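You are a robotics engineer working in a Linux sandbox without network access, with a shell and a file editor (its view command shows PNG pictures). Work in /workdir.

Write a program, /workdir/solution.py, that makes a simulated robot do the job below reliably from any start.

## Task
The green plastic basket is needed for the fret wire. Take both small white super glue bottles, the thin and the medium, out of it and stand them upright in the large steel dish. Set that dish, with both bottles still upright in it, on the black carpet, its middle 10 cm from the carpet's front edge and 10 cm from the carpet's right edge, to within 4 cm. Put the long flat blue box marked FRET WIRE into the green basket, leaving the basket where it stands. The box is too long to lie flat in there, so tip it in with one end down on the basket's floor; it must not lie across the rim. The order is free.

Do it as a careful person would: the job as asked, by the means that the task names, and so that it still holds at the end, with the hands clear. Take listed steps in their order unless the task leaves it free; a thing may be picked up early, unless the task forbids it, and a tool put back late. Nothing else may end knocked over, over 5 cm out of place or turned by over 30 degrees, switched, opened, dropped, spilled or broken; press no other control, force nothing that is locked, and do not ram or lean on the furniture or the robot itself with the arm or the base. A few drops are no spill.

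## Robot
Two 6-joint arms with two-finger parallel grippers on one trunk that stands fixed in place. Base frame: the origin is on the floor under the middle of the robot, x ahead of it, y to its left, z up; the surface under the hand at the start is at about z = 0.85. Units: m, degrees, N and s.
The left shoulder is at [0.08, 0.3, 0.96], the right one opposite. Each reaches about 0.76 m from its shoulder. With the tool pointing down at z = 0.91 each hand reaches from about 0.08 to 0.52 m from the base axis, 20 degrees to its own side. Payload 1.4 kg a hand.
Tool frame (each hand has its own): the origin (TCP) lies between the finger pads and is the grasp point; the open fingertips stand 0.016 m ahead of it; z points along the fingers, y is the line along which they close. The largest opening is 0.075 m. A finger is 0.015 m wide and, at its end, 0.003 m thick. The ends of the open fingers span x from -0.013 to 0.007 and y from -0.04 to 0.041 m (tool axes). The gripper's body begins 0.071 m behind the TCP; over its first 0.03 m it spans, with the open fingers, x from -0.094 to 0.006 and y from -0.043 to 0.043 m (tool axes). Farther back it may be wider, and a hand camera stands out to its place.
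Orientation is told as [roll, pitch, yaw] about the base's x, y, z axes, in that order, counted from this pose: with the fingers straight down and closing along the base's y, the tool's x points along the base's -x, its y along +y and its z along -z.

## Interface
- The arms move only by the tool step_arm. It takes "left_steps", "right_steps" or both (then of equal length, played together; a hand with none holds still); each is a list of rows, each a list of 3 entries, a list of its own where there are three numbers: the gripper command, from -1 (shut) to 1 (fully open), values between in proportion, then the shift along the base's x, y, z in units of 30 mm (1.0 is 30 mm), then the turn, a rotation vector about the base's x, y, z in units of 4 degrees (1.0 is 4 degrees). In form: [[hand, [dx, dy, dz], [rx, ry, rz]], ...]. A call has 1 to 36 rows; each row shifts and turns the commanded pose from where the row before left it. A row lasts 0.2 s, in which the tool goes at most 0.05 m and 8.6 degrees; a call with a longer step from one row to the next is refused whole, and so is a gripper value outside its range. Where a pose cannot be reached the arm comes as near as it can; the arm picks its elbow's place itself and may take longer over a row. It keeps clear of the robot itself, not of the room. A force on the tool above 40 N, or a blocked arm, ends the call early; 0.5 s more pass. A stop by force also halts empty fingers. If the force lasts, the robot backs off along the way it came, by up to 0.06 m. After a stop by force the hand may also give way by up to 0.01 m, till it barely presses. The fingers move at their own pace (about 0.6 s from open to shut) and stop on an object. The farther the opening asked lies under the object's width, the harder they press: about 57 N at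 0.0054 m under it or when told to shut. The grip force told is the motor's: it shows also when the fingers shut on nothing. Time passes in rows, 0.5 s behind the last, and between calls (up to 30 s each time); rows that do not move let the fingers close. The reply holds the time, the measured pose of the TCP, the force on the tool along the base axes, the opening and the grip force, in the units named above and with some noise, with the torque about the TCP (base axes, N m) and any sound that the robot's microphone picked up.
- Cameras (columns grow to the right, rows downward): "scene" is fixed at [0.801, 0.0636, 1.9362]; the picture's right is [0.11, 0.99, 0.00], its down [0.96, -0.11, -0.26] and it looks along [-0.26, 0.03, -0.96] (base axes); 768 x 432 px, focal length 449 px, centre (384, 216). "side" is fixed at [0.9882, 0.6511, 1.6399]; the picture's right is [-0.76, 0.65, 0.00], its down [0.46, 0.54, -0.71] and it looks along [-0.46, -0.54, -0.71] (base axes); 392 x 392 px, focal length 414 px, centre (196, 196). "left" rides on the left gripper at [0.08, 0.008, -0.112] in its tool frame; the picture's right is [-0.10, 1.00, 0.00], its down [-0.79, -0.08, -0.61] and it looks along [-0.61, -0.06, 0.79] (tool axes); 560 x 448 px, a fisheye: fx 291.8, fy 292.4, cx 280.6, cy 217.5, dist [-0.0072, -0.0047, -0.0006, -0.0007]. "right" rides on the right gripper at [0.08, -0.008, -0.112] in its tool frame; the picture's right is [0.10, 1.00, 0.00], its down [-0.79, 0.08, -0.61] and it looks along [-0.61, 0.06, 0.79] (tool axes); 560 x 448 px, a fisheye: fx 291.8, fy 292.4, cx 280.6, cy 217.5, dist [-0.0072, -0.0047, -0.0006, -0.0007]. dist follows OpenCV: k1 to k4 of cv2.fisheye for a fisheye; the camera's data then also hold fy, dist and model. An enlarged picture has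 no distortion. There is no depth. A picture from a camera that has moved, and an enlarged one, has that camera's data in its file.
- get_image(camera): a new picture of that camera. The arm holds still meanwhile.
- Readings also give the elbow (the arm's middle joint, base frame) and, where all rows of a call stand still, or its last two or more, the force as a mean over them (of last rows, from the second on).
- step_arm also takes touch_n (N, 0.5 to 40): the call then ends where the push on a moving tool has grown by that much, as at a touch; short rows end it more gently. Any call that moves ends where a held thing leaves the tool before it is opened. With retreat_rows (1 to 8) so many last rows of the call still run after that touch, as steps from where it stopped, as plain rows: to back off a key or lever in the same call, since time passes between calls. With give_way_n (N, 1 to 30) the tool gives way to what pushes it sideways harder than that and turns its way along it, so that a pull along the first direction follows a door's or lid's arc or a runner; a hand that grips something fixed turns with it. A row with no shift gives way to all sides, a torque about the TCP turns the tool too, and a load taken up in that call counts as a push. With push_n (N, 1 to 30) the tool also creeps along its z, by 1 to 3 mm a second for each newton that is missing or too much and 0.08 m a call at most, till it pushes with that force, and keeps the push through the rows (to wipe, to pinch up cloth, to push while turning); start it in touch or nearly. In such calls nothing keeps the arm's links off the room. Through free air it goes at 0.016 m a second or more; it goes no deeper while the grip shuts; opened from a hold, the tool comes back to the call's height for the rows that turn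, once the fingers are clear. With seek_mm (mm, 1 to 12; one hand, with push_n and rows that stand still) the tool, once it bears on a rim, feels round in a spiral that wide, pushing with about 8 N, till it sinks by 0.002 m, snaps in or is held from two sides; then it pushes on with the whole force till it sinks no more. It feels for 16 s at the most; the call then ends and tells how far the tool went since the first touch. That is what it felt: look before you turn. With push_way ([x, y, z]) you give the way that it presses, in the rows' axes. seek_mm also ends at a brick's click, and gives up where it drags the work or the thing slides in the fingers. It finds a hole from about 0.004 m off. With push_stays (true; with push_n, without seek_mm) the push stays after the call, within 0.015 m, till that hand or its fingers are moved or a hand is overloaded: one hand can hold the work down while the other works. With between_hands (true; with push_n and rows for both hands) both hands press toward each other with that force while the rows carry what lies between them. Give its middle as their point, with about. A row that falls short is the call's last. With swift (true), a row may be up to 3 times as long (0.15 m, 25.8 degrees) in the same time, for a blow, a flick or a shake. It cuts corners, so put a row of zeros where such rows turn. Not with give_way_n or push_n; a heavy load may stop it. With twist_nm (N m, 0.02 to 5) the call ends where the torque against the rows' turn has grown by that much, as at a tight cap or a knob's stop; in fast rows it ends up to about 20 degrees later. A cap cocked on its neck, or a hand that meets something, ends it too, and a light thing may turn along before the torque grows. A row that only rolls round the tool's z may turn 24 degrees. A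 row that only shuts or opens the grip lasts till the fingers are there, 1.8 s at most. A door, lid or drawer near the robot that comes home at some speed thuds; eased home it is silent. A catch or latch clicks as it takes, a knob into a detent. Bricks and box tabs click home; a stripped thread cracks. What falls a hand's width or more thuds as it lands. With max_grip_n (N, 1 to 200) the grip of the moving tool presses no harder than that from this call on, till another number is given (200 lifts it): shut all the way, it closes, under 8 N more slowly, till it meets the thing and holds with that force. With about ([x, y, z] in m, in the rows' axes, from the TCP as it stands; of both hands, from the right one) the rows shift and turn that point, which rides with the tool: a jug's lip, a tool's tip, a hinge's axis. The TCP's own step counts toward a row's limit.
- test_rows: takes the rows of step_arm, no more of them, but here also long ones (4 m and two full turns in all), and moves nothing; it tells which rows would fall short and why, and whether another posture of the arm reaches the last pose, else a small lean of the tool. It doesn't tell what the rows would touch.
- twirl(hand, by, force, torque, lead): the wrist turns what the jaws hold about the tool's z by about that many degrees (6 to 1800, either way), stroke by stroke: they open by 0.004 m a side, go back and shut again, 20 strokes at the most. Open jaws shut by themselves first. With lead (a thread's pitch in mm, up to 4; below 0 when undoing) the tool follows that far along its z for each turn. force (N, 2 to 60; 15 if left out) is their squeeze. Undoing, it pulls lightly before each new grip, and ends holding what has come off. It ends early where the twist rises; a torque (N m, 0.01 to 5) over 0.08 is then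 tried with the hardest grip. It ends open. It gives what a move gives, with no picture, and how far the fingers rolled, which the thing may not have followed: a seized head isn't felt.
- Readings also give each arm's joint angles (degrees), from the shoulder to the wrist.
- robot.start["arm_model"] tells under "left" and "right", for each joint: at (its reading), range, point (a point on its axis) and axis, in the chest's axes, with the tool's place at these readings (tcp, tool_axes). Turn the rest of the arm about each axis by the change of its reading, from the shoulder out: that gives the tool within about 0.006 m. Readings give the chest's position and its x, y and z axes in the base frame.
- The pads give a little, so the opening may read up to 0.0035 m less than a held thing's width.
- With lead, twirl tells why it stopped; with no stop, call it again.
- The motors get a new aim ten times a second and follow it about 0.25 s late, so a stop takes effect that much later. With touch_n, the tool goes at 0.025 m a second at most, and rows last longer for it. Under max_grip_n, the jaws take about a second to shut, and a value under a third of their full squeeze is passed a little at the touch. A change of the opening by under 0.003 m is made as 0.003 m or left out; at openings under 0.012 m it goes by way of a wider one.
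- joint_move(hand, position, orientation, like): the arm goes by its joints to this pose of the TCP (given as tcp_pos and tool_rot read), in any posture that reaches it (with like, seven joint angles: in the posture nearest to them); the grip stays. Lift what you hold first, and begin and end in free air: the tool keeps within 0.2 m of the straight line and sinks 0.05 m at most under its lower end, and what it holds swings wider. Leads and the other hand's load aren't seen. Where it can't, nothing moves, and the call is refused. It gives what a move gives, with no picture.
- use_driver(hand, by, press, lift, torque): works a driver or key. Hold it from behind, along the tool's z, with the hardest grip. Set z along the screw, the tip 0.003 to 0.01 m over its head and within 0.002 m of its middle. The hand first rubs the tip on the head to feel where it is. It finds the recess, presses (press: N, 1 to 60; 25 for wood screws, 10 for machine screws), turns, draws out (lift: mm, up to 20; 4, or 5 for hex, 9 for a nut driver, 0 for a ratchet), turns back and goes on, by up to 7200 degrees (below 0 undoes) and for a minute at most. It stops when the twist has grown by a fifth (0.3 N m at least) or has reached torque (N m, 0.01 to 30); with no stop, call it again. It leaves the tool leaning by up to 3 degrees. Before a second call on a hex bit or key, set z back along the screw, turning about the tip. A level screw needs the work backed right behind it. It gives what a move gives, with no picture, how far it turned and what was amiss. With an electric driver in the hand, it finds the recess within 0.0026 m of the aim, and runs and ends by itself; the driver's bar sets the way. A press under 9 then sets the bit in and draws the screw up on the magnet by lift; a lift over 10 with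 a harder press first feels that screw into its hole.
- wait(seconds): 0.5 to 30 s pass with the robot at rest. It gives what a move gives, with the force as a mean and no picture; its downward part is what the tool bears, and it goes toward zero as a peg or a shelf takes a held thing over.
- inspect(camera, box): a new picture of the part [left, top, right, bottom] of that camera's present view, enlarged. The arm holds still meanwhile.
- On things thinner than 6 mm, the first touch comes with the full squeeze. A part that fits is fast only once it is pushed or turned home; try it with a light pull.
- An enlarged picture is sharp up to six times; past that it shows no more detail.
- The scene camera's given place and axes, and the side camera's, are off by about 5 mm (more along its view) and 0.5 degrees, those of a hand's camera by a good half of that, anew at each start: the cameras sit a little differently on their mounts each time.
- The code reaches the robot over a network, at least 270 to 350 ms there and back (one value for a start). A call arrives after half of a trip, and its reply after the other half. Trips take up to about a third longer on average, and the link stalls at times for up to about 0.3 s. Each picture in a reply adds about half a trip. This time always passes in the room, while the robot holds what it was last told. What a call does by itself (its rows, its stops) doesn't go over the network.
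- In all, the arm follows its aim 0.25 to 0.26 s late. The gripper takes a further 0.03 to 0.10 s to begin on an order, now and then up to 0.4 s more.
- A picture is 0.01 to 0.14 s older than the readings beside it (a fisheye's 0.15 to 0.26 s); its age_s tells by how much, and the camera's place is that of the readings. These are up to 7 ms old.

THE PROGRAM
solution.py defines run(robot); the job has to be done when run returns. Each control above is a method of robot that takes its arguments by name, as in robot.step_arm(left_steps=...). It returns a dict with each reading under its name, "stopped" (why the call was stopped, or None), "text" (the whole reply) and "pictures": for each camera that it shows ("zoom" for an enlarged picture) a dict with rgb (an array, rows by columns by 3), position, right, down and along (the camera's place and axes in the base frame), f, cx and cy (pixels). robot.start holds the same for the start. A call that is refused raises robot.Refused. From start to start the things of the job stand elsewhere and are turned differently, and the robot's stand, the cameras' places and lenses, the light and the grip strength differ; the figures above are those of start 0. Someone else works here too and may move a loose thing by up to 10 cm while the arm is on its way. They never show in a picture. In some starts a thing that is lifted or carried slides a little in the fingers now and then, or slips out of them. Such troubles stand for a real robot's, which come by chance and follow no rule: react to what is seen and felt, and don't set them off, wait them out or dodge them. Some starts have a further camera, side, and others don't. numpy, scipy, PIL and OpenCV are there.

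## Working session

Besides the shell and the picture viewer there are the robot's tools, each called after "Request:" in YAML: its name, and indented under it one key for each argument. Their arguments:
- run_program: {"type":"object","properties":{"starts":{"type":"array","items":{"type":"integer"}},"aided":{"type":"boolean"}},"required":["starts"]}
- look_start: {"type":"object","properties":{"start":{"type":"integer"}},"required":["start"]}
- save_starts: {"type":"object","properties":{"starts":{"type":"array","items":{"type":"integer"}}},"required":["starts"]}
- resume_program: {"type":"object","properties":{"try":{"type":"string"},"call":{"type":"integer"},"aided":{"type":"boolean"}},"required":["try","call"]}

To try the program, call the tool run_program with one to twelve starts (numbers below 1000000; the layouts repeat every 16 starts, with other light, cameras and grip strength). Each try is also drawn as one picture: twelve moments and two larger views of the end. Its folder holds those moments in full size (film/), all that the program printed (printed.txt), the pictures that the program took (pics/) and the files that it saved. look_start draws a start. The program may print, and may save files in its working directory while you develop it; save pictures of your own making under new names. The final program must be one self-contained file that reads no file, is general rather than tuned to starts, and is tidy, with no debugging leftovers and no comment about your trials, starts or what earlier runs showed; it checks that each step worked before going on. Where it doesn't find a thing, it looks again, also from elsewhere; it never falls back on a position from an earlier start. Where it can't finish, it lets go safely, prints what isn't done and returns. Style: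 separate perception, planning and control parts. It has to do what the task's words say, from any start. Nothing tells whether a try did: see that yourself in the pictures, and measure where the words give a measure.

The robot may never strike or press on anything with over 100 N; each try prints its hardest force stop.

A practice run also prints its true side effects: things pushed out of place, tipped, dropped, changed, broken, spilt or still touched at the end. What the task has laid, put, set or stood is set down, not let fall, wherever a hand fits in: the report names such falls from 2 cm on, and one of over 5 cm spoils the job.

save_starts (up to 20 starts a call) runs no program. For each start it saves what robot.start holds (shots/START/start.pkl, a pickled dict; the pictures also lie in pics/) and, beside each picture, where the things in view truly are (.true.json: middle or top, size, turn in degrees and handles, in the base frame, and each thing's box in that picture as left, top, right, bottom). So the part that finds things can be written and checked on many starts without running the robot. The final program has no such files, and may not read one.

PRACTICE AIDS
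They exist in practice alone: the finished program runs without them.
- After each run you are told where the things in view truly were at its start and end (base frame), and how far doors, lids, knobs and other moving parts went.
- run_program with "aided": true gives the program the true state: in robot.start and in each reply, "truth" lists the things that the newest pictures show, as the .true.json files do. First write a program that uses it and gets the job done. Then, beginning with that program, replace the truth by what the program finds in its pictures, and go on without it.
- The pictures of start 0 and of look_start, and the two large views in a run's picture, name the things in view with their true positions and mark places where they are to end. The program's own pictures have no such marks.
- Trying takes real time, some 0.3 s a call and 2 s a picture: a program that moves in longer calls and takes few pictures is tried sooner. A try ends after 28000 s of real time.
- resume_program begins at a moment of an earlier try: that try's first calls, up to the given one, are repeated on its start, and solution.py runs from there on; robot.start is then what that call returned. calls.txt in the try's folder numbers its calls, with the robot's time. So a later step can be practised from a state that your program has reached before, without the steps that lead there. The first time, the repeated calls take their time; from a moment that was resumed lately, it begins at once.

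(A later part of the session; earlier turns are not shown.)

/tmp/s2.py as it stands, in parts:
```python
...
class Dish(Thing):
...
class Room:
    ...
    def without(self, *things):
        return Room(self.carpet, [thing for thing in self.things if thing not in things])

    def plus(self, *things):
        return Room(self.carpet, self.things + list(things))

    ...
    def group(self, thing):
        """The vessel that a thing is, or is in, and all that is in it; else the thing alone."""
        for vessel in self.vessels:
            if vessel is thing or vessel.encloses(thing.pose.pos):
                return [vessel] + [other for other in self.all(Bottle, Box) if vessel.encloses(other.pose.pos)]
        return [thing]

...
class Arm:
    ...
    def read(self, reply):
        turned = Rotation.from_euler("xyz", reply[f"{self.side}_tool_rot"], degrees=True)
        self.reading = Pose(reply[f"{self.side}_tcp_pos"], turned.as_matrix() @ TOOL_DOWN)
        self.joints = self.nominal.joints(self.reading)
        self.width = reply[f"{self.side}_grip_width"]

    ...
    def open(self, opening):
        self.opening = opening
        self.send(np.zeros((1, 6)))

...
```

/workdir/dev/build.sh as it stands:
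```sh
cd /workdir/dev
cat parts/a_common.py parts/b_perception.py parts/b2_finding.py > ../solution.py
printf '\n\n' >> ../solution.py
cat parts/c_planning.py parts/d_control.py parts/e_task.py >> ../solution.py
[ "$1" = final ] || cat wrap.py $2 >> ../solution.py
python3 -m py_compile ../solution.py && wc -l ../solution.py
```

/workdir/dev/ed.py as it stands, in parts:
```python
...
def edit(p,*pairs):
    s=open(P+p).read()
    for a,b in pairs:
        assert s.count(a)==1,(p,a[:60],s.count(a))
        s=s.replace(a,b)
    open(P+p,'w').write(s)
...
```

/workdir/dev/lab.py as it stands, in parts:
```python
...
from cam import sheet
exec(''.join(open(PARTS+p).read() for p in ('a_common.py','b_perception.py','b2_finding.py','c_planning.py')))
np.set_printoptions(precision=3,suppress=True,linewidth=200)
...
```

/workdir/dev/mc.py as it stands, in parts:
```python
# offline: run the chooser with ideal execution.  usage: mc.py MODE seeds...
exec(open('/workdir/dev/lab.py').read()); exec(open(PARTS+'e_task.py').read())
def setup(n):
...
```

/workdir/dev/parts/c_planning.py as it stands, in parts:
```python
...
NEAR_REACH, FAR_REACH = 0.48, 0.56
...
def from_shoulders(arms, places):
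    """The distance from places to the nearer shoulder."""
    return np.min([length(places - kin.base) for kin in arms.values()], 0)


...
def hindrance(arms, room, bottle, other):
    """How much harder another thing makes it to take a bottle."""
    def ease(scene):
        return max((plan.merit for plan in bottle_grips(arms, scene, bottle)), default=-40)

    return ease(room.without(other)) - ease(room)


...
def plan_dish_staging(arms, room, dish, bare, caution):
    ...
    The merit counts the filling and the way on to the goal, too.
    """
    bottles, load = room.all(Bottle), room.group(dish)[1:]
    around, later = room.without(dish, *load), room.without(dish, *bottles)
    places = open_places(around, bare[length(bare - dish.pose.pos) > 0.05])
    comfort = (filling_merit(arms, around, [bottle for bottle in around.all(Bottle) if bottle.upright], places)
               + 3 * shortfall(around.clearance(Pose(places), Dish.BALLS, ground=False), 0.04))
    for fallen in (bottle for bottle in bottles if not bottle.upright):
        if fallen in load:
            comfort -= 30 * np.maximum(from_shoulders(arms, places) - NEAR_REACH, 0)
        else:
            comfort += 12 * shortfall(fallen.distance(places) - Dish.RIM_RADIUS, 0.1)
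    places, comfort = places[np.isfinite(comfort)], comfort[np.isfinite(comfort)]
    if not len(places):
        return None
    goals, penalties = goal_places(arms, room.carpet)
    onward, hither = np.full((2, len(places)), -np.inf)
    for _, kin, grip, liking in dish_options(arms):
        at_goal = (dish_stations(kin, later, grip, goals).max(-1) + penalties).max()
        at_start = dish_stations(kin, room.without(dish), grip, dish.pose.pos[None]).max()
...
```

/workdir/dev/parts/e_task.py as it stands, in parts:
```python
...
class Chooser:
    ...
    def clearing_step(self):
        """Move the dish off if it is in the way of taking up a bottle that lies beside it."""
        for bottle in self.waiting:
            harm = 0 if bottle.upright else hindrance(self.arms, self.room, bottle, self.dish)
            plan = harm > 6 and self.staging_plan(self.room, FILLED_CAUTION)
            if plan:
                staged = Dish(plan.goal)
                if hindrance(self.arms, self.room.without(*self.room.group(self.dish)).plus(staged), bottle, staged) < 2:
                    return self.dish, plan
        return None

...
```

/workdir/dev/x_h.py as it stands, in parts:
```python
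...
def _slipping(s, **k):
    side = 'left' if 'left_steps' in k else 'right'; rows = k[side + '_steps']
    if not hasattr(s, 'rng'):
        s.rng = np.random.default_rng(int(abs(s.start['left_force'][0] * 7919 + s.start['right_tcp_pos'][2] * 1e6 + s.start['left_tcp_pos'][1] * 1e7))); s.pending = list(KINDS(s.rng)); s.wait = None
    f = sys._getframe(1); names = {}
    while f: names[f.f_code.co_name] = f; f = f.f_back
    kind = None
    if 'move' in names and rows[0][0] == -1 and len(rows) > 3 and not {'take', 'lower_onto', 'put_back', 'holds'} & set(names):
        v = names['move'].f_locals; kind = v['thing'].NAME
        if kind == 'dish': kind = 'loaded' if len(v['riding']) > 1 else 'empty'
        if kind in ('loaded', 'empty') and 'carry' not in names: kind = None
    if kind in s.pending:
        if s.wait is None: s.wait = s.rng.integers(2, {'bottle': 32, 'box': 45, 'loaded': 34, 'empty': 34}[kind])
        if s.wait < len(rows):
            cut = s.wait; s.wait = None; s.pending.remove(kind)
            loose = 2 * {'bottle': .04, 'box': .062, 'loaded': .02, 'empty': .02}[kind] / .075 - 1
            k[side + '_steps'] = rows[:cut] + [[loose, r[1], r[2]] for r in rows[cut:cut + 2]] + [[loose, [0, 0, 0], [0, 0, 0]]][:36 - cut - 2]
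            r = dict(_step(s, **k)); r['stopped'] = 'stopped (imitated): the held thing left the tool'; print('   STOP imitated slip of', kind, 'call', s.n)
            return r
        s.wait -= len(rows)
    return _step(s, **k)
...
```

```bash
cd /workdir; cat > /tmp/e.py <<'E'
exec(open('/workdir/dev/ed.py').read())
edit('c_planning.py',
('''        if fallen in load:
            comfort -= 30 * np.maximum(from_shoulders(arms, places) - NEAR_REACH, 0)
        else:
''','''        comfort -= 30 * np.maximum(from_shoulders(arms, places) - NEAR_REACH, 0)
        if fallen not in load:
'''))
edit('e_task.py',
('''                staged = Dish(plan.goal)
                if hindrance(self.arms, self.room.without(*self.room.group(self.dish)).plus(staged), bottle, staged) < 2:
''','''                staged, rest = Dish(plan.goal), self.room.without(*self.room.group(self.dish))
                if hindrance(self.arms, rest.plus(staged), bottle, staged) < 2:
'''))
E
python /tmp/e.py; (OMP_NUM_THREADS=1 python dev/t33.py 044_start212 4 | tail -1 > /tmp/a.txt & OMP_NUM_THREADS=1 python dev/t33.py 044_start212 2 | tail -1 > /tmp/b.txt; wait); cat /tmp/a.txt /tmp/b.txt; grep "^table" /tmp/mc_new.txt | cut -c1-220
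```

```text
(True, ['disR>(0.43 -0.30) -4.8 top22 over0 33s', 'botR -2.6', 'disR>(0.53 -0.14) -3.0 top22 over0', 'disL -1.3 top28 over0', 'boxL -0.6']) 67.72965741157532
(True, ['disR>(0.43 -0.30) -6.6 top22 over0 38s', 'botR -1.8', 'botR -2.4', 'disR>(0.53 -0.14) -3.0 top22 over0', 'disL -1.3 top28 over0', 'boxL -0.6']) 91.05877637863159
table 100 OK disR>(0.49 -0.14) -1.7 top22 over0 22s | botL -0.2 | botR -3.1 | disL -1.2 top28 over0 | boxL -0.5
table 101 OK disL>(0.42 -0.04) -2.3 top22 over0 23s | botL -0.9 | botR -3.5 | disL -1.1 top28 over0 | boxL -0.6
table 102 OK disR>(0.44 -0.11) -1.6 top22 over0 22s | botL -0.1 | botL -14.3 | disL -1.1 top28 over0 | boxL -0.3
table 103 OK disR>(0.52 -0.33) -2.1 top22 over0 22s | botR -0.1 | botR -2.0 | disR -1.6 top28 over0 | boxL -0.4
table 104 OK disL>(0.52 0.32) -2.9 top47 over0 34s | botL -0.3 | botR>(0.47 -0.04) -4.6 | botL -0.0 | disL -1.4 top28 over0 | boxL -0.7
table 105 OK disR>(0.52 -0.14) -2.3 top22 over0 29s | botR -0.2 | botR -3.5 | disL -1.3 top28 over0 | boxL -0.3
table 106 OK disR>(0.42 0.20) -5.9 top47 over0 60s | botL -0.6 | botR>(0.42 -0.21 lie) -15.9 | botR -3.3 | disL -1.1 top28 over0 | boxL -1.0
table 107 OK disR>(0.47 -0.11) -1.8 top22 over0 21s | botR -0.5 | botL -7.6 | disL -1.2 top28 over0 | boxL -0.6
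table 108 OK disR>(0.54 0.15) -6.2 top107 over0 34s | botL -1.2 | botR>(0.47 -0.28) -5.4 | botR -1.2 | disL -1.3 top28 over0 | boxL -0.8
table 109 OK disR>(0.49 -0.16) -7.1 top22 over0 26s | botR -1.2 | botR>(0.44 -0.37 lie) -74.6 21s | botR -30.4 27s | disR -5.8 top28 over0 | boxL -0.7
table 110 OK disR>(0.47 0.08) -7.3 top82 over0 37s | botR -2.0 | botR>(0.44 -0.24 lie) -45.3 | botR>(0.47 -0.24 lie) -15.3 | botR -3.6 | disL -1.4 top28 over0 | boxL -0.9
table 111 STUCK disR>(0.52 -0.23) -8.7 top22 over0 | botR -0.3 | disR>(0.47 -0.28) -9.2 top22 over0 27s | disR>(0.52 -0.23) -8.5 top22 over0 67s | disR>(0.47 -0.28) -9.2 top22 over0 48s | disR>(0.52 -0.23) -8.5 top22 ove
table 112 OK disR>(0.47 -0.14) -3.5 top22 over0 26s | botL -0.3 | botL -11.7 | disL -3.2 top35 over0 | boxL -0.6
table 113 STUCK disR>(0.52 0.20) -6.4 top82 over0 42s | botR -2.8 | botR>(0.49 -0.26) -11.2 | botR>(0.49 -0.26) -6.7 | botR>(0.49 -0.26) -6.7 | botR>(0.49 -0.26) -6.7 | botR>(0.49 -0.26) -6.7 | botR>(0.49 -0.26) -6.7 | b
table 114 OK disR>(0.52 0.17) -5.7 top107 over0 25s | botL -0.8 | botR>(0.47 -0.23) -5.4 | botR -0.8 | disL -1.5 top28 over0 | boxL -0.6
table 115 OK disR>(0.44 -0.21) -2.4 top22 over0 | botR -0.7 | botR -7.7 | disL -1.4 top28 over0 | boxL -0.7
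table 116 OK disR>(0.42 -0.19) -2.0 top22 over0 | botL -0.1 | botL>(0.39 0.21 lie) -41.5 | botL>(0.42 0.20 lie) -13.8 | botL -3.7 | disL -1.4 top28 over0 | boxL -0.5
table 117 OK disL>(0.42 -0.04) -2.3 top22 over0 | botL -0.9 | botL -3.7 | disL -1.1 top28 over0 | boxL -0.6
table 118 OK disR>(0.47 -0.09) -1.5 top22 over0 | botL -0.1 | botL -7.6 | disL -1.0 top28 over0 | boxL -0.3
table 119 OK disR>(0.52 -0.35) -2.1 top22 over0 | botR -0.1 | botR -1.0 | disR -1.6 top28 over0 | boxL -0.4
table 120 OK disL>(0.47 -0.09) -3.0 top22 over0 | botL -0.3 | botL>(0.44 0.26 lie) -59.7 | botL>(0.49 0.25 lie) -14.4 | botL -3.2 | disL -2.3 top35 over0 | boxL -0.7
table 121 OK disR>(0.44 -0.23) -2.2 top22 over0 | botR -0.2 | botR -3.4 | disL -1.7 top28 over0 | boxL -0.3
table 122 OK disR>(0.42 0.10) -6.3 top47 over0 62s | botR -0.7 | botR>(0.43 -0.29 lie) -22.5 | botR -3.3 | disL -1.3 top28 over0 | boxL -1.0
table 123 OK disR>(0.47 -0.19) -1.9 top22 over0 21s | botR -0.3 | botR -4.0 | disL -1.3 top28 over0 | boxL -0.6
table 124 OK disR>(0.54 0.15) -6.2 top107 over0 36s | botL -1.2 | botL -4.4 | disL -1.3 top28 over0 | boxL -0.8
table 125 OK disR>(0.47 -0.19) -7.1 top22 over0 25s | botR -0.9 | botR>(0.44 -0.39 lie) -54.5 | botR -30.4 | disR -5.9 top28 over0 | boxL -0.7
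table 126 OK disR>(0.47 0.08) -7.1 top82 over0 | botR -2.0 | botR>(0.45 -0.27 lie) -45.3 | botR -21.5 | disL -1.4 top28 over0 | boxL -0.9
table 127 STUCK disR>(0.52 -0.23) -8.5 top22 over0 | botR -0.3 | disR>(0.47 -0.28) -9.2 top22 over0 26s | disR>(0.52 -0.23) -8.3 top22 over0 23s | disR>(0.47 -0.28) -9.2 top22 over0 27s | disR>(0.52 -0.23) -8.3 top22 ove
table 128 OK disR>(0.47 -0.14) -3.1 top22 over0 | botL -0.3 | botR>(0.45 -0.27 lie) -45.9 | botR>(0.48 -0.26 lie) -15.2 | botR -3.6 | disL -2.4 top35 over0 | boxL -0.6
table 129 OK disR>(0.52 0.20) -6.4 top82 over0 26s | botR -1.3 | botR -3.6 | disL -1.3 top28 over0 | boxL -0.7
table 130 OK disL>(0.49 0.44) -5.5 top107 over0 29s | botL -0.6 | botR>(0.47 -0.19) -4.0 | botL -0.7 | disL -1.8 top28 over0 | boxL -0.6
table 131 OK disR>(0.44 -0.16) -2.2 top22 over0 | botR -0.7 | botR>(0.40 -0.29 lie) -41.3 | botR>(0.43 -0.29 lie) -13.1 | botR -3.3 | disL -1.2 top28 over0 | boxL -0.7
```

```bash
cd /workdir; (sed "s/s.rng.integers(2, {'bottle': 32,/s.rng.integers(15 if kind == 'bottle' else 2, {'bottle': 30,/" dev/x_slip.py; echo "KINDS = lambda rng: ['bottle']") > dev/x_h.py; grep -c "integers(15" dev/x_h.py; sh dev/build.sh x x_h.py; rm -rf dev/parts_mc; cp -r dev/parts dev/parts_mc; (PARTS=parts_mc OMP_NUM_THREADS=1 nohup nice -n 19 sh -c 'python dev/mc.py basket 100 101 102 103 104 105 106 107 108 109 110 111 112 113 114 115; python dev/mc.py dish1 100 101 102 103 104 105 106 107 108 109 110 111 112 113 114 115; python dev/mc.py table 102 107 109 112 115 118 120 125 126' > /tmp/mc_new2.txt 2>&1 &)
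```

```text
1
2215 ../solution.py
```

Request:
run_program:
  starts: [209,213,215,216,218,221,222,223]

```text
start 209: the program ran to its end; ended at 429 s after 177 calls; force stops 0; side effects: glue was dropped, not set down; thin super glue bottle was let fall 5 cm into its place; picture: runs/045_start209/film.png
truly, at the start (base frame, m): thin super glue bottle middle [0.502, -0.008, 0.883], turned -90.0 degrees; parts dish top [0.565, -0.23, 0.864], turned -26.0 degrees; medium super glue bottle middle [0.502, -0.068, 0.883], turned -90.0 degrees; steel parts dish middle [0.565, -0.23, 0.871], turned -26.0 degrees; black bench carpet top [0.79, 0.3, 0.856], turned -90.0 degrees; fret wire box middle [0.467, 0.331, 0.857], turned 121.0 degrees; used battery box middle [0.502, -0.038, 0.885], turned -90.0 degrees; glue nozzle cap middle [0.502, -0.068, 0.938], turned -90.0 degrees; glue nozzle cap middle [0.502, -0.008, 0.94], turned -90.0 degrees
truly, at the end (base frame, m): thin super glue bottle middle [0.734, 0.174, 0.899], turned -69.0 degrees; parts dish top [0.732, 0.184, 0.87], turned -22.0 degrees; medium super glue bottle middle [0.732, 0.21, 0.899], turned -73.0 degrees; steel parts dish middle [0.732, 0.184, 0.877], turned -22.0 degrees; black bench carpet top [0.79, 0.3, 0.856], turned -90.0 degrees; fret wire box middle [0.502, -0.049, 0.899], turned 0.0 degrees; used battery box middle [0.502, -0.038, 0.885], turned -90.0 degrees
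truly, parts that move: multimeter dial turns from 0 (shut) to 180 (open) degrees: 0 at the start, 0 to 0 on the way, 0 at the end
Setback: the left arm stopped (imitated): the held thing left the tool.
The job is done.

start 213: the program ran to its end; ended at 401 s after 172 calls; force stops 0; side effects: none; picture: runs/045_start213/film.png
truly, at the start (base frame, m): thin super glue bottle middle [0.452, 0.186, 0.883], turned -90.0 degrees; parts dish top [0.468, -0.002, 0.864], turned 175.0 degrees; medium super glue bottle middle [0.452, 0.126, 0.883], turned -90.0 degrees; steel parts dish middle [0.468, -0.002, 0.871], turned 175.0 degrees; black bench carpet top [0.74, 0.35, 0.856], turned -90.0 degrees; fret wire box middle [0.35, 0.52, 0.857], turned -172.0 degrees; used battery box middle [0.452, 0.156, 0.885], turned -90.0 degrees; glue nozzle cap middle [0.452, 0.186, 0.94], turned -90.0 degrees; glue nozzle cap middle [0.452, 0.126, 0.938], turned -90.0 degrees
truly, at the end (base frame, m): thin super glue bottle middle [0.699, 0.199, 0.899], turned 116.0 degrees; parts dish top [0.686, 0.225, 0.87], turned 173.0 degrees; medium super glue bottle middle [0.686, 0.249, 0.899], turned -99.0 degrees; steel parts dish middle [0.686, 0.225, 0.877], turned 173.0 degrees; black bench carpet top [0.74, 0.35, 0.856], turned -90.0 degrees; fret wire box middle [0.45, 0.144, 0.899], turned -180.0 degrees; used battery box middle [0.452, 0.155, 0.885], turned -90.0 degrees
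truly, parts that move: multimeter dial turns from 0 (shut) to 180 (open) degrees: 0 at the start, 0 to 0 on the way, 0 at the end
Setback: the left arm stopped (imitated): the held thing left the tool.
The job is done.

start 215: the program ran to its end; ended at 582 s after 230 calls; force stops 0; side effects: none; picture: runs/045_start215/film.png
truly, at the start (base frame, m): thin super glue bottle middle [0.452, 0.011, 0.883], turned -90.0 degrees; parts dish top [0.511, -0.243, 0.864], turned 2.0 degrees; medium super glue bottle middle [0.452, -0.049, 0.883], turned -90.0 degrees; steel parts dish middle [0.511, -0.243, 0.871], turned 2.0 degrees; black bench carpet top [0.74, 0.1, 0.856], turned -90.0 degrees; fret wire box middle [0.388, 0.135, 0.857], turned -94.0 degrees; used battery box middle [0.452, -0.019, 0.885], turned -90.0 degrees; glue nozzle cap middle [0.452, -0.049, 0.938], turned -90.0 degrees; glue nozzle cap middle [0.452, 0.011, 0.94], turned -90.0 degrees
truly, at the end (base frame, m): thin super glue bottle middle [0.705, 0.013, 0.899], turned -173.0 degrees; parts dish top [0.694, -0.014, 0.87], turned 9.0 degrees; medium super glue bottle middle [0.693, -0.037, 0.899], turned 113.0 degrees; steel parts dish middle [0.694, -0.014, 0.877], turned 9.0 degrees; black bench carpet top [0.74, 0.1, 0.856], turned -90.0 degrees; fret wire box middle [0.453, -0.031, 0.899], turned 180.0 degrees; used battery box middle [0.452, -0.019, 0.885], turned -90.0 degrees
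truly, parts that move: multimeter dial turns from 0 (shut) to 180 (open) degrees: 0 at the start, 0 to 0 on the way, 0 at the end
Setback: the right arm stopped (imitated): the held thing left the tool.
The job is done.

start 216: the program ran to its end; ended at 1119 s after 449 calls; force stops 0; side effects: none; picture: runs/045_start216/film.png
truly, at the start (base frame, m): thin super glue bottle middle [0.502, 0.16, 0.883], turned -90.0 degrees; parts dish top [0.55, -0.054, 0.864], turned 153.0 degrees; medium super glue bottle middle [0.502, 0.1, 0.883], turned -90.0 degrees; steel parts dish middle [0.55, -0.054, 0.871], turned 153.0 degrees; black bench carpet top [0.79, 0.3, 0.856], turned -90.0 degrees; fret wire box middle [0.439, 0.499, 0.857], turned -73.0 degrees; used battery box middle [0.502, 0.13, 0.885], turned -90.0 degrees; glue nozzle cap middle [0.502, 0.16, 0.94], turned -90.0 degrees; glue nozzle cap middle [0.502, 0.1, 0.938], turned -90.0 degrees
truly, at the end (base frame, m): thin super glue bottle middle [0.762, 0.168, 0.899], turned 85.0 degrees; parts dish top [0.723, 0.193, 0.87], turned 154.0 degrees; medium super glue bottle middle [0.724, 0.168, 0.899], turned 170.0 degrees; steel parts dish middle [0.723, 0.193, 0.877], turned 154.0 degrees; black bench carpet top [0.79, 0.3, 0.856], turned -90.0 degrees; fret wire box middle [0.501, 0.119, 0.899], turned 1.0 degrees; used battery box middle [0.5, 0.13, 0.885], turned -89.0 degrees
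truly, parts that move: multimeter dial turns from 0 (shut) to 180 (open) degrees: 0 at the start, 0 to 0 on the way, 0 at the end
Setback: the dish is not where it was seen.
Setback: the left arm stopped (imitated): the held thing left the tool.
Setback: the left arm stopped in row 6 (left hand): the held thing left the tool; the comm
Setback: the fingers missed the bottle.
Setback: the fingers missed the bottle.
The job is done.

start 218: the program ran to its end; ended at 586 s after 215 calls; force stops 0; side effects: none; picture: runs/045_start218/film.png
truly, at the start (base frame, m): thin super glue bottle middle [0.452, -0.064, 0.883], turned -90.0 degrees; parts dish top [0.492, -0.374, 0.864], turned -20.0 degrees; medium super glue bottle middle [0.452, -0.124, 0.883], turned -90.0 degrees; steel parts dish middle [0.492, -0.374, 0.871], turned -20.0 degrees; black bench carpet top [0.74, 0.3, 0.856], turned -90.0 degrees; fret wire box middle [0.536, 0.145, 0.857], turned 6.0 degrees; used battery box middle [0.452, -0.094, 0.885], turned -90.0 degrees; glue nozzle cap middle [0.452, -0.124, 0.938], turned -90.0 degrees; glue nozzle cap middle [0.452, -0.064, 0.94], turned -90.0 degrees
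truly, at the end (base frame, m): thin super glue bottle middle [0.696, 0.205, 0.899], turned 171.0 degrees; parts dish top [0.684, 0.174, 0.87], turned -15.0 degrees; medium super glue bottle middle [0.671, 0.151, 0.899], turned 4.0 degrees; steel parts dish middle [0.684, 0.174, 0.877], turned -15.0 degrees; black bench carpet top [0.74, 0.3, 0.856], turned -90.0 degrees; fret wire box middle [0.452, -0.105, 0.899], turned 0.0 degrees; used battery box middle [0.452, -0.094, 0.885], turned -90.0 degrees
truly, parts that move: multimeter dial turns from 0 (shut) to 180 (open) degrees: 0 at the start, 0 to 0 on the way, 0 at the end
Setback: the right arm stopped (imitated): the held thing left the tool.
The job is done.

start 221: the program ran to its end; ended at 1063 s after 348 calls; force stops 0; side effects: glue tipped; glue on the floor; glue/cap on the floor; glue was dropped, not set down; picture: runs/045_start221/film.png
truly, at the start (base frame, m): thin super glue bottle middle [0.502, 0.064, 0.883], turned -90.0 degrees; parts dish top [0.526, -0.225, 0.864], turned -166.0 degrees; medium super glue bottle middle [0.502, 0.004, 0.883], turned -90.0 degrees; steel parts dish middle [0.526, -0.225, 0.871], turned -166.0 degrees; black bench carpet top [0.79, 0.15, 0.856], turned -90.0 degrees; fret wire box middle [0.553, 0.217, 0.857], turned -140.0 degrees; used battery box middle [0.502, 0.034, 0.885], turned -90.0 degrees; glue nozzle cap middle [0.502, 0.064, 0.94], turned -90.0 degrees; glue nozzle cap middle [0.502, 0.004, 0.938], turned -90.0 degrees
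truly, at the end (base frame, m): thin super glue bottle middle [0.732, 0.043, 0.899], turned 175.0 degrees; parts dish top [0.719, 0.029, 0.87], turned 174.0 degrees; medium super glue bottle middle [0.317, -0.114, 0.014], turned -41.0 degrees; steel parts dish middle [0.719, 0.029, 0.877], turned 174.0 degrees; black bench carpet top [0.79, 0.15, 0.856], turned -90.0 degrees; fret wire box middle [0.503, 0.023, 0.899], turned 180.0 degrees; used battery box middle [0.502, 0.034, 0.885], turned -90.0 degrees
truly, parts that move: multimeter dial turns from 0 (shut) to 180 (open) degrees: 0 at the start, 0 to 0 on the way, 0 at the end
Setback: the right arm stopped (imitated): the held thing left the tool.
The job is done.

start 222: the program ran to its end; ended at 567 s after 215 calls; force stops 0; side effects: none; picture: runs/045_start222/film.png
truly, at the start (base frame, m): thin super glue bottle middle [0.502, -0.077, 0.883], turned -90.0 degrees; parts dish top [0.536, -0.38, 0.864], turned 81.0 degrees; medium super glue bottle middle [0.502, -0.137, 0.883], turned -90.0 degrees; steel parts dish middle [0.536, -0.38, 0.871], turned 81.0 degrees; black bench carpet top [0.79, 0.3, 0.856], turned -90.0 degrees; fret wire box middle [0.453, 0.235, 0.857], turned 128.0 degrees; used battery box middle [0.502, -0.107, 0.885], turned -90.0 degrees; glue nozzle cap middle [0.502, -0.137, 0.938], turned -90.0 degrees; glue nozzle cap middle [0.502, -0.077, 0.94], turned -90.0 degrees
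truly, at the end (base frame, m): thin super glue bottle middle [0.741, 0.212, 0.899], turned 158.0 degrees; parts dish top [0.728, 0.184, 0.87], turned 72.0 degrees; medium super glue bottle middle [0.716, 0.163, 0.899], turned -108.0 degrees; steel parts dish middle [0.728, 0.184, 0.877], turned 72.0 degrees; black bench carpet top [0.79, 0.3, 0.856], turned -90.0 degrees; fret wire box middle [0.504, -0.116, 0.899], turned 2.0 degrees; used battery box middle [0.501, -0.105, 0.885], turned -88.0 degrees
truly, parts that move: multimeter dial turns from 0 (shut) to 180 (open) degrees: 0 at the start, 0 to 0 on the way, 0 at the end
Setback: the dish is not where it was seen.
Setback: the right arm stopped (imitated): the held thing left the tool.
The job is done.

start 223: the program ran to its end; ended at 638 s after 240 calls; force stops 0; side effects: none; picture: runs/045_start223/film.png
truly, at the start (base frame, m): thin super glue bottle middle [0.502, -0.007, 0.883], turned -90.0 degrees; parts dish top [0.57, -0.24, 0.864], turned 162.0 degrees; medium super glue bottle middle [0.502, -0.067, 0.883], turned -90.0 degrees; steel parts dish middle [0.57, -0.24, 0.871], turned 162.0 degrees; black bench carpet top [0.79, 0.3, 0.856], turned -90.0 degrees; fret wire box middle [0.448, 0.27, 0.857], turned -122.0 degrees; used battery box middle [0.502, -0.037, 0.885], turned -90.0 degrees; glue nozzle cap middle [0.502, -0.067, 0.938], turned -90.0 degrees; glue nozzle cap middle [0.502, -0.007, 0.94], turned -90.0 degrees
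truly, at the end (base frame, m): thin super glue bottle middle [0.73, 0.217, 0.899], turned -102.0 degrees; parts dish top [0.726, 0.183, 0.87], turned 164.0 degrees; medium super glue bottle middle [0.728, 0.151, 0.899], turned -17.0 degrees; steel parts dish middle [0.726, 0.183, 0.877], turned 164.0 degrees; black bench carpet top [0.79, 0.3, 0.856], turned -90.0 degrees; fret wire box middle [0.523, -0.037, 0.908], turned -90.0 degrees; used battery box middle [0.502, -0.037, 0.885], turned -90.0 degrees
truly, parts that move: multimeter dial turns from 0 (shut) to 180 (open) degrees: 0 at the start, 0 to 0 on the way, 0 at the end
Setback: the right arm stopped (imitated): the held thing left the tool.
The job is done.
```

```bash
cd /workdir; grep -v "^   align" runs/045_start221/debug.txt | cut -c1-200; python dev/summ.py '045*216'; grep -n -i -B2 -A1 "left the tool" runs/*start252/calls.txt | cut -c1-260; grep -c . /tmp/mc_new2.txt; grep STUCK /tmp/mc_new2.txt | cut -c1-250
```

```text
SURVEY call 8 bas[0.486 0.039] dis[ 0.51  -0.218] box[0.536 0.222] bot[0.486 0.069] bot[0.486 0.009] goal [0.71  0.041]
PLAN bottle right merit -1.93 open 0.043 tilt 35 [31. 45. 49. 63. 26. 45.] -> [ 0.515 -0.19   0.864] t0 [ 19.  28.  74.  51. -23. -38.]  cpu 20
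   width 0.0277
   STOP imitated slip of bottle call 21
Setback: the right arm stopped (imitated): the held thing left the tool.
SURVEY call 44 bas[0.486 0.039] dis[ 0.51  -0.218] box[0.536 0.222] bot[0.486 0.069] bot[0.508 0.069]t4 goal [0.71  0.041]
PLAN bottle right merit -3.25 open 0.043 tilt 49 [ 45.  43.  59.  35. -27. -27.] -> [ 0.524 -0.193  0.864] t0 [ 17.  20.  92.  25. -15. -16.]  cpu 86
   width 0.0254
   borne at -0.0006
SURVEY call 83 bas[0.486 0.039] dis[ 0.51  -0.218] box[0.536 0.222] bot[ 0.512 -0.192] bot[ 0.529 -0.192] goal [0.71  0.041]
PLAN dish right merit -2.47 open 0.036 tilt 53 [  2.   6. 119.  11.  41.  60.] -> [0.701 0.037 0.856] t0 [28. 62. 30. 33. 23. 39.] top 0.878 cpu 129
   width 0.0055
   borne at 0.0063
SURVEY call 149 bas[0.486 0.039] dis[0.698 0.032] box[0.536 0.222] bot[0.701 0.056] bot[0.761 0.032]t18 goal [0.71  0.041]
PLAN dish right merit -4.02 open 0.036 tilt 53 [27. 59. 36. 31. 24. 40.] -> [ 0.504 -0.16   0.85 ] t0 [ 12.   7. 120.   5.  35.  52.] top 0.878 cpu 251
   width 0.0043
   borne at -0.0012
SURVEY call 215 bas[0.486 0.039] dis[ 0.517 -0.166] box[0.536 0.222] bot[ 0.525 -0.143] bot[ 0.559 -0.169] goal [0.71  0.041]
PLAN dish right merit -2.28 open 0.036 tilt 53 [ 10.   9. 117.   6.  37.  53.] -> [0.701 0.037 0.856] t0 [27. 62. 31. 33. 24. 40.] top 0.878 cpu 374
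   width 0.0035
   borne at 0.0084
SURVEY call 279 bas[0.486 0.039] dis[0.7   0.035] box[0.536 0.222] bot[0.715 0.048] bot[0.743 0.03 ]t8 goal [0.71  0.041]
PLAN box left merit -0.62 open 0.075 tilt 20 [-12.  52.  40.  72. -12. -36.] -> [0.486 0.015 0.901] t36 [-25.  39.  60.  49. -48. -50.]  cpu 455
   borne at 0.0023
   width 0.0488
   grip [ 2.6 -0.7  6.3] 1.4 q 0.95
   borne at 0.0029
SURVEY call 348 bas[0.486 0.039] dis[0.7   0.035] box[0.487 0.025]t29 bot[0.715 0.049] bot[0.741 0.031]t8 goal [0.71  0.041]
The job is done.
045_start216 
  dish L m-4.50 top0.872 a38/.96NO <S:dish is not where it was seen.> 
  dish L m-4.50 top0.872 a29/.95 a1/.96 b-2 
  bottle L m-1.11 a12/.94 a3/.93 <imitated slip of bottle call 68> <S:left arm stopped (imitated): slip.> 
  bottle R m-9.90 a25/.94 a2/.91 a4/.96 b-5 
  bottle L m-0.99 a18/.88 a1/.76 a10/.83 b-2 
  dish L m-1.72 top0.878 a1/.85 a1/.83 <call 164 carry<carry_dish stopped in row 8 (left hand): slip;> <PUT BACK Setback('the left arm stopped in row 8 > <call 166 carry<put_back stopped in row 6 (left hand): slip; t> <S:left arm stopped in row 6 (left hand): slip; t> 
  bottle R m-19.88 a6/.65 a2/.65 <S:fingers missed the bottle.> 
  bottle R m-20.02 a4/.73 a1/.74 <S:fingers missed the bottle.> 
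  bottle R m-16.86 a5/.84 a1/.78 b11 
  bottle R m-17.83 a5/.89 a2/.86 b2 
  bottle R m-3.81 a13/.94 a4/.88 a5/.95 b8 
  bottle R m-3.05 a8/.88 a3/.90 a6/.91 b10 
  dish L m-1.34 top0.878 a12/.92 a1/.86 b-1 
  box L m-0.54 a7/.98 a5/.96 a2/.96 b2 g0.5/0.87 a1/.90 b-1 <The job is done.>
41
```

```bash
cd /workdir; sed -n 1,156p dev/parts/b2_finding.py
```

```text
# ---- finding things on the bench -----------------------------------------------------

MAP_STEP = 0.004
BENCH_MAP = vec(*np.meshgrid(np.arange(0.24, 0.9, MAP_STEP), np.arange(-0.64, 0.76, MAP_STEP), indexing="ij"), BENCH_Z)
WHOLE, SURE, LIKELY = 0.89, 0.75, 0.6
CHANCE_SCORE = 0.045


@dataclass
class Find:
    thing: object = None
    score: float = -np.inf
    quality: float = 0.0


def best_find(finds):
    return max(finds, key=lambda find: find.score, default=Find())


def colour_map(view, colour, height=0.0):
    """A colour class laid out over the bench, as if it all lay at this height."""
    return view.sample(view.colour(colour) * view.free, view.project(BENCH_MAP + height * UP))


def peaks(heights, places, count):
    """The places of a map's highest peaks."""
    tops = (heights == ndimage.maximum_filter(heights, 13)) & (heights > 0)
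    return places[tops][np.argsort(-heights[tops])[:count]]


def patches(view, colour, height, size, count):
    """The places where patches of a colour, of about this size, stand out the most."""
    share = colour_map(view, colour, height)
    near, wide = (ndimage.gaussian_filter(share, width / MAP_STEP) for width in (size / 3, size))
    return peaks(near - wide - 0.03, BENCH_MAP, count)


def around(place, reach, step, yaws=(0.0,), tips=(0.0,)):
    """Rows of x, y, yaw and tipping angle that cover the ground round a place."""
    offsets = np.arange(-reach, reach + step / 2, step)
    return np.column_stack(grid(place[X] + offsets, place[Y] + offsets, yaws, tips))


def resting(kind, values, floor):
    """A thing that stands at x, y and yaw and is then tipped up about its -x edge."""
    x, y, yaw, tip = np.moveaxis(values, -1, 0)
    half = Pose([kind.LENGTH / 2, 0, 0])
    edge = Pose(vec(x, y), turn(Z, yaw)) @ half.inverse()
    return kind(edge.shifted(vec(0, 0, floor(edge.pos))) @ Pose(rot=turn(Y, -tip)) @ half)


def locate(view, kind, starts, floor, vessels=(), blur=0.002, tipping=False):
    """Fit a thing that rests on the floor, from many starts; unless tipping, each keeps its slope."""
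    if not len(starts):
        return Find()
    fit = Fit(lambda values: [(view, resting(kind, values, floor), view.camera, vessels)],
              [0.01, 0.01, 0.15, 0.15 if tipping else 1e-6])
    values, score = fit.best(starts, blur, 10 if tipping else 4)
    return Find(resting(kind, values, floor), score, fit.traces(values)[0].quality(0.001 + 0.008 * kind.LENGTH))


def possible(kind, starts, room, propped):
    """The starts at which a thing would not reach into another and, if so asked, lean on one."""
    if len(starts) > 4000:
        return np.vstack([possible(kind, part, room, propped) for part in np.array_split(starts, 2)])
    poses = resting(kind, starts, room.floor).pose
    gap = room.clearance(poses.shifted(0.002 * UP), kind.BALLS, ground=False)
    if propped:
        raised = kind.BALLS[:, X if kind is Box else Z] > (-0.04 if kind is Box else 0.025)
        gap = np.where(room.clearance(poses, kind.BALLS[raised], ground=False) < 0.007, gap, -1)
    return starts[gap > -0.004]


def find_carpet(view):
    def corner(values):
        x, y, yaw = np.moveaxis(values, -1, 0)
        return Carpet(Pose(vec(x, y, BENCH_Z + CARPET_THICKNESS), turn(Z, yaw)))

    fit = Fit(lambda values: [(view, corner(values), view.camera, ())], [0.02, 0.02, 0.1])
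    starts = grid(np.arange(0.36, 0.85, 0.014), np.arange(-0.55, 0.55, 0.014), np.arange(-24, 25, 6) * DEG)
    values, score = fit.best(np.column_stack(starts), 0.008)
    return Find(corner(values), score, fit.traces(values)[0].quality(0.003))


def basket_spots(view):
    return patches(view, "green", 0.04, 0.14, 2)


def dish_spots(view):
    places = BENCH_MAP[::2, ::2]
    scores = [Trace(view, Dish(Pose(row)), view.camera).score(0.004) for row in places]
    return peaks(np.array(scores), places, 3)


def box_spots(view):
    return patches(view, "blue", 0.02, 0.12, 2)


def bottle_spots(view, room):
    places = patches(view, "pale", 0.014, 0.04, 30)
    for thing in room.things:
        places = places[thing.distance(places + 0.014 * UP) > 0.012]
    return places[:6]


def find_basket(view, room, place):
    return locate(view, Basket, around(place, 0.04, 0.005, np.arange(0, 180, 6) * DEG), room.carpet.ground, blur=0.003)


def find_dish(view, room, place):
    return locate(view, Dish, around(place, 0.018, 0.003), room.carpet.ground)


def find_box(view, room, place):
    """The box lies flat, slopes up on something or lies across a rim, where all its outline must show."""
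    headings = np.arange(0, 360, 5) * DEG
    starts = around(place, 0.056, 0.004, headings[:36])
    finds = [locate(view, Box, possible(Box, starts, room, False), room.floor, room.vessels, 0.003)]
    if any(length(thing.xy - place[:2]) < 0.17 for thing in room.things):
        starts = possible(Box, around(place, 0.084, 0.006, headings[::2], np.arange(12, 56, 6) * DEG), room, True)
        finds.append(locate(view, Box, starts, room.floor, room.vessels, 0.003, tipping=True))
    for vessel in room.vessels:
        if length(vessel.xy - place[:2]) < 0.09:
            top = vessel.pose.pos[Z] + vessel.HEIGHT
            across = locate(view, Box, around(vessel.xy, 0.048, 0.004, headings[:36]), lambda _: top, blur=0.003)
            if across.quality > WHOLE:
                finds.append(across)
    return best_find(finds)


def find_standing_bottle(view, room, place):
    return locate(view, Bottle, possible(Bottle, around(place, 0.06, 0.003), room, False), room.floor, room.vessels)


def find_bottle(view, room, place):
    """A bottle stands, lies or leans on something; among so many poses, a weak fit is taken for chance."""
    headings = np.arange(0, 360, 10) * DEG
    lying = possible(Bottle, around(place, 0.09, 0.006, headings, [90 * DEG]), room, False)
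    leaning = possible(Bottle, around(place, 0.078, 0.006, headings, np.arange(20, 85, 8) * DEG), room, True)
    finds = [find_standing_bottle(view, room, place), locate(view, Bottle, lying, room.floor, room.vessels, 0.003),
             locate(view, Bottle, leaning, room.floor, room.vessels, 0.003, tipping=True)]
    return best_find(find for find in finds if find.score > CHANCE_SCORE)


def with_bottles(room, sites, find, least):
    """The room with its missing bottles, each from the site (a view and a place) where one shows best."""
    while sites and len(room.all(Bottle)) < 2:
        finds = [find(view, room, place) for view, place in sites]
        sites = [site for site, found in zip(sites, finds) if found.quality > least]
        if sites:
            room = room.plus(best_find(found for found in finds if found.quality > least).thing)
    return room
```

```bash
cd /workdir; sed -n '/^15[4-9] /,/^18[0-4] /p' runs/045_start216/steps.txt | head -0; awk '$1>=153 && $1<=186' runs/045_start216/steps.txt | cut -c1-170; grep -n "SURVEY\|PLAN" runs/045_start216/debug.txt | cut -c1-190 | sed -n 9,24p; sed -n '/^class Eyes/,$p' dev/parts/b2_finding.py; grep -n "def search" -B3 -A40 dev/parts/*.py | head -5
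```

```text
154 l _slipping<settle<take 5 t402 [ 0.397 -0.088  0.945] w0.0370 F [ 3. -5.  2.]  # 
156 l _slipping<settle<take 2 t405 [ 0.398 -0.087  0.946] w0.0370 F [ 5. -8.  0.]  # 
157 l _slipping<settle<take 7 t407 [ 0.407 -0.097  0.904] w0.0370 F [-2.  2.  2.]  # 
158 l _slipping<settle<take 2 t408 [ 0.41  -0.1    0.907] w0.0370 F [-1.  2.  0.]  # 
159 l _slipping<shut<take 2 t411 [ 0.411 -0.102  0.906] w0.0027 F [-3.  3.  0.]  # 
160 l _slipping<settle<carry_dish 7 t413 [ 0.403 -0.093  0.913] w0.0027 F [-2.  4. -6.]  # 
161 l _slipping<settle<carry_dish 6 t415 [ 0.404 -0.097  0.92 ] w0.0027 F [ 4. -3. -4.]  # 
162 l _slipping<settle<carry_dish 4 t417 [ 0.406 -0.096  0.922] w0.0027 F [-0.  1. -7.]  # 
163 l _slipping<settle<carry_dish 4 t419 [ 0.407 -0.101  0.929] w0.0026 F [ 3. -4. -5.]  # 
164 l _slipping<carry<carry_dish 10 t421 [ 0.465 -0.091  0.949] w0.0018 F [ 0. -2. -0.] stopped in row 8 (left hand): the held thing left the tool; the comman # 
165 l _slipping<holds<move 5 t423 [ 0.465 -0.092  0.949] w0.0018 F [-1. -1. -0.]  # 
166 l _slipping<carry<put_back 8 t425 [ 0.429 -0.097  0.94 ] w0.0000 F [ 2. -2. -0.] stopped in row 6 (left hand): the held thing left the tool; the comman # 
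167 l _slipping<holds<withdraw 5 t427 [ 0.429 -0.096  0.94 ] w0.0000 F [ 0.  1. -1.]  # 
168 l _slipping<lift<withdraw 10 t430 [ 0.429 -0.095  1.013] w0.0000 F [-5.  6. -3.]  # 
169 l _slipping<travel<park 36 t438 [0.138 0.653 0.988] w0.0000 F [2. 4. 2.]  # 
170 l _slipping<travel<park 1 t439 [0.124 0.651 0.986] w0.0000 F [4. 6. 2.]  # 
181 r _slipping<open<take 1 t479 [ 0.121 -0.651  0.987] w0.0386 F [-1.  0. -0.]  # 
182 r _slipping<travel<take 36 t487 [ 0.594 -0.127  0.974] w0.0386 F [-9. -1. -2.]  # 
184 r _slipping<settle<take 7 t490 [ 0.607 -0.082  0.926] w0.0386 F [-3. -1.  0.]  # 
185 r _slipping<settle<take 2 t492 [ 0.607 -0.08   0.925] w0.0386 F [-14.  -2.  -1.]  # 
25:SURVEY call 120 bas[0.501 0.144] dis[ 0.478 -0.045] box[0.436 0.517] bot[0.501 0.114] bot[ 0.472 -0.01 ] goal [0.727 0.199]
26:PLAN bottle left merit -0.99 open 0.043 tilt 45 [-16.  39.  60.  60. -39. -68.] -> [ 0.483 -0.073  0.864] t0 [-48.  44.  53.  39.  26.  22.]  cpu 117
32:SURVEY call 149 bas[0.501 0.144] dis[ 0.478 -0.045] box[0.436 0.517] bot[ 0.489 -0.076] bot[ 0.472 -0.01 ] goal [0.727 0.199]
33:PLAN dish left merit -1.72 open 0.036 tilt 36 [-54.  34.  72.  34.  11. -28.] -> [0.722 0.2   0.856] t0 [-14.  56.  33.  54. -12. -61.] top 0.878 cpu 125
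41:SURVEY call 180 bas[0.501 0.144] dis[ 0.53  -0.035] box[0.436 0.517] bot[ 0.531 -0.001]t63 bot[ 0.548 -0.031]t60 goal [0.727 0.199]
42:PLAN bottle right merit -19.88 open 0.037 tilt 56 [ 14.  50.  53.  33.  37. -20.] -> [ 0.472 -0.166  0.864] t90 [   4.   31.   78.   74.    1. -109.]  cpu 170
47:SURVEY call 207 bas[0.501 0.144] dis[ 0.521 -0.027] box[0.436 0.517] bot[0.518 0.012]t67 bot[ 0.539 -0.028]t61 goal [0.727 0.199]
48:PLAN bottle right merit -20.02 open 0.037 tilt 60 [ 14.  42.  72.  14.  32. -31.] -> [ 0.442 -0.116  0.864] t90 [  11.   28.   82.   72.    1. -109.]  cpu 219
53:SURVEY call 234 bas[0.501 0.144] dis[ 0.516 -0.029] box[0.436 0.517] bot[0.515 0.013]t74 bot[ 0.533 -0.032]t59 goal [0.727 0.199]
54:PLAN bottle right merit -16.86 open 0.037 tilt 51 [ 15.  43.  65.  31.  30. -27.] -> [ 0.469 -0.141  0.864] t90 [   5.   30.   81.   67.   10. -108.]  cpu 270
59:SURVEY call 268 bas[0.501 0.144] dis[ 0.516 -0.03 ] box[0.436 0.517] bot[ 0.477 -0.146]t90 bot[0.511 0.013]t84 goal [0.727 0.199]
60:PLAN bottle right merit -17.83 open 0.037 tilt 30 [ 25.  49.  48.  54.   1. -53.] -> [ 0.469 -0.285  0.864] t90 [ -9.  32.  76.  75. -11. -97.]  cpu 321
65:SURVEY call 303 bas[0.501 0.144] dis[ 0.516 -0.03 ] box[0.436 0.517] bot[ 0.472 -0.288]t90 bot[ 0.477 -0.146]t90 goal [0.727 0.199]
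66:PLAN bottle right merit -3.81 open 0.043 tilt 40 [-26.  44.  74.  72.  39. -75.] -> [ 0.539 -0.048  0.864] t0 [ 36.  45.  54.  56. -44. -52.]  cpu 351
72:SURVEY call 339 bas[0.501 0.144] dis[ 0.516 -0.03 ] box[0.436 0.517] bot[ 0.552 -0.053] bot[ 0.477 -0.146]t90 goal [0.727 0.199]
73:PLAN bottle right merit -3.05 open 0.043 tilt 40 [  -7.   30.   99.   43.   40. -102.] -> [ 0.494 -0.048  0.864] t0 [ 38.  29.  77.  39. -37. -38.]  cpu 394
class Eyes:
    """Takes pictures and finds the things in them."""

    SEARCHES = ((Basket, basket_spots, find_basket), (Dish, dish_spots, find_dish), (Box, box_spots, find_box))

    def __init__(self, robot):
        self.robot = robot
        self.balances = {name: View(picture).bench_balance() for name, picture in robot.start["pictures"].items()}

    def overview(self, camera):
        return View(self.robot.get_image(camera=camera)["pictures"][camera], self.balances[camera])

    def hand_view(self, side, reading, opening, load=None):
        """The hand camera's view, without the hand itself and the balls of its load."""
        view, fingers = self.overview(side), Hand.fingers(opening)
        hidden = [ball_hull(fingers[fingers[:, Y] < 0]), ball_hull(fingers[fingers[:, Y] > 0]), Hand.BODY_CORNERS]
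        for points in hidden + ([] if load is None else [ball_hull(load)]):
            view.hide(reading.place(points), 5)
        return view

    def close_up(self, camera, overview, place):
        """An enlarged view of the ground round a place."""
        centre, half = overview.project(place + 0.03 * UP), 0.125 * overview.scale(place)
        height, width = overview.free.shape
        corners = np.array([centre.real, centre.imag]) + [[-half], [half]]
        box = np.clip(corners, 0, [width, height]).astype(int)
        if "dist" in overview.picture or np.diff(box, axis=0).min() < 20:
            return overview
        return View(self.robot.inspect(camera=camera, box=box.ravel().tolist())["pictures"]["zoom"], overview.balance)

    def confirms(self, thing):
        """Whether a fixed camera sees enough of a thing, partly hidden as it may be, at its place."""
        for camera in [name for name in ("scene", "side") if name in self.balances]:
            view = self.close_up(camera, self.overview(camera), thing.pose.pos)
            starts = around(thing.pose.pos, 0.006 if camera == "scene" else 0.018, 0.003, [thing.pose.yaw])
            found = locate(view, type(thing), starts, lambda _: thing.pose.pos[Z])
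            if found.quality > 0.4:
                return True
        return False

    def search(self, camera, overview, room):
        """The room with those of its missing things added that this camera shows."""
        if room.carpet is None:
            found = find_carpet(overview)
            if found.quality < LIKELY:
                return room
            room = Room(found.thing, [])
        views = {}
        for kind, spots, find in self.SEARCHES:
            for place in spots(overview) if room.one(kind) is None else ():
                view = self.close_up(camera, overview, place)
                found = find(view, room, place)
                if found.quality > (0.5 if kind is Basket else LIKELY):
                    near = [thing for thing in room.all(Box, Bottle) if length(thing.xy - found.thing.xy) < 0.18]
                    room, views[found.thing] = room.without(*near).plus(found.thing), view
                    break
        if len(room.all(Bottle)) < 2:
            sites = [(views.get(vessel) or self.close_up(camera, overview, vessel.pose.pos), vessel.pose.pos)
                     for vessel in room.vessels]
            room = with_bottles(room, sites, find_standing_bottle, SURE)
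        if len(room.all(Bottle)) < 2:
            sites += [(self.close_up(camera, overview, place), place) for place in bottle_spots(overview, room)]
            room = with_bottles(room, sites, find_bottle, LIKELY)
        return room
dev/parts/b2_finding.py-247-                return True
dev/parts/b2_finding.py-248-        return False
dev/parts/b2_finding.py-249-
dev/parts/b2_finding.py:250:    def search(self, camera, overview, room):
dev/parts/b2_finding.py-251-        """The room with those of its missing things added that this camera shows."""
```

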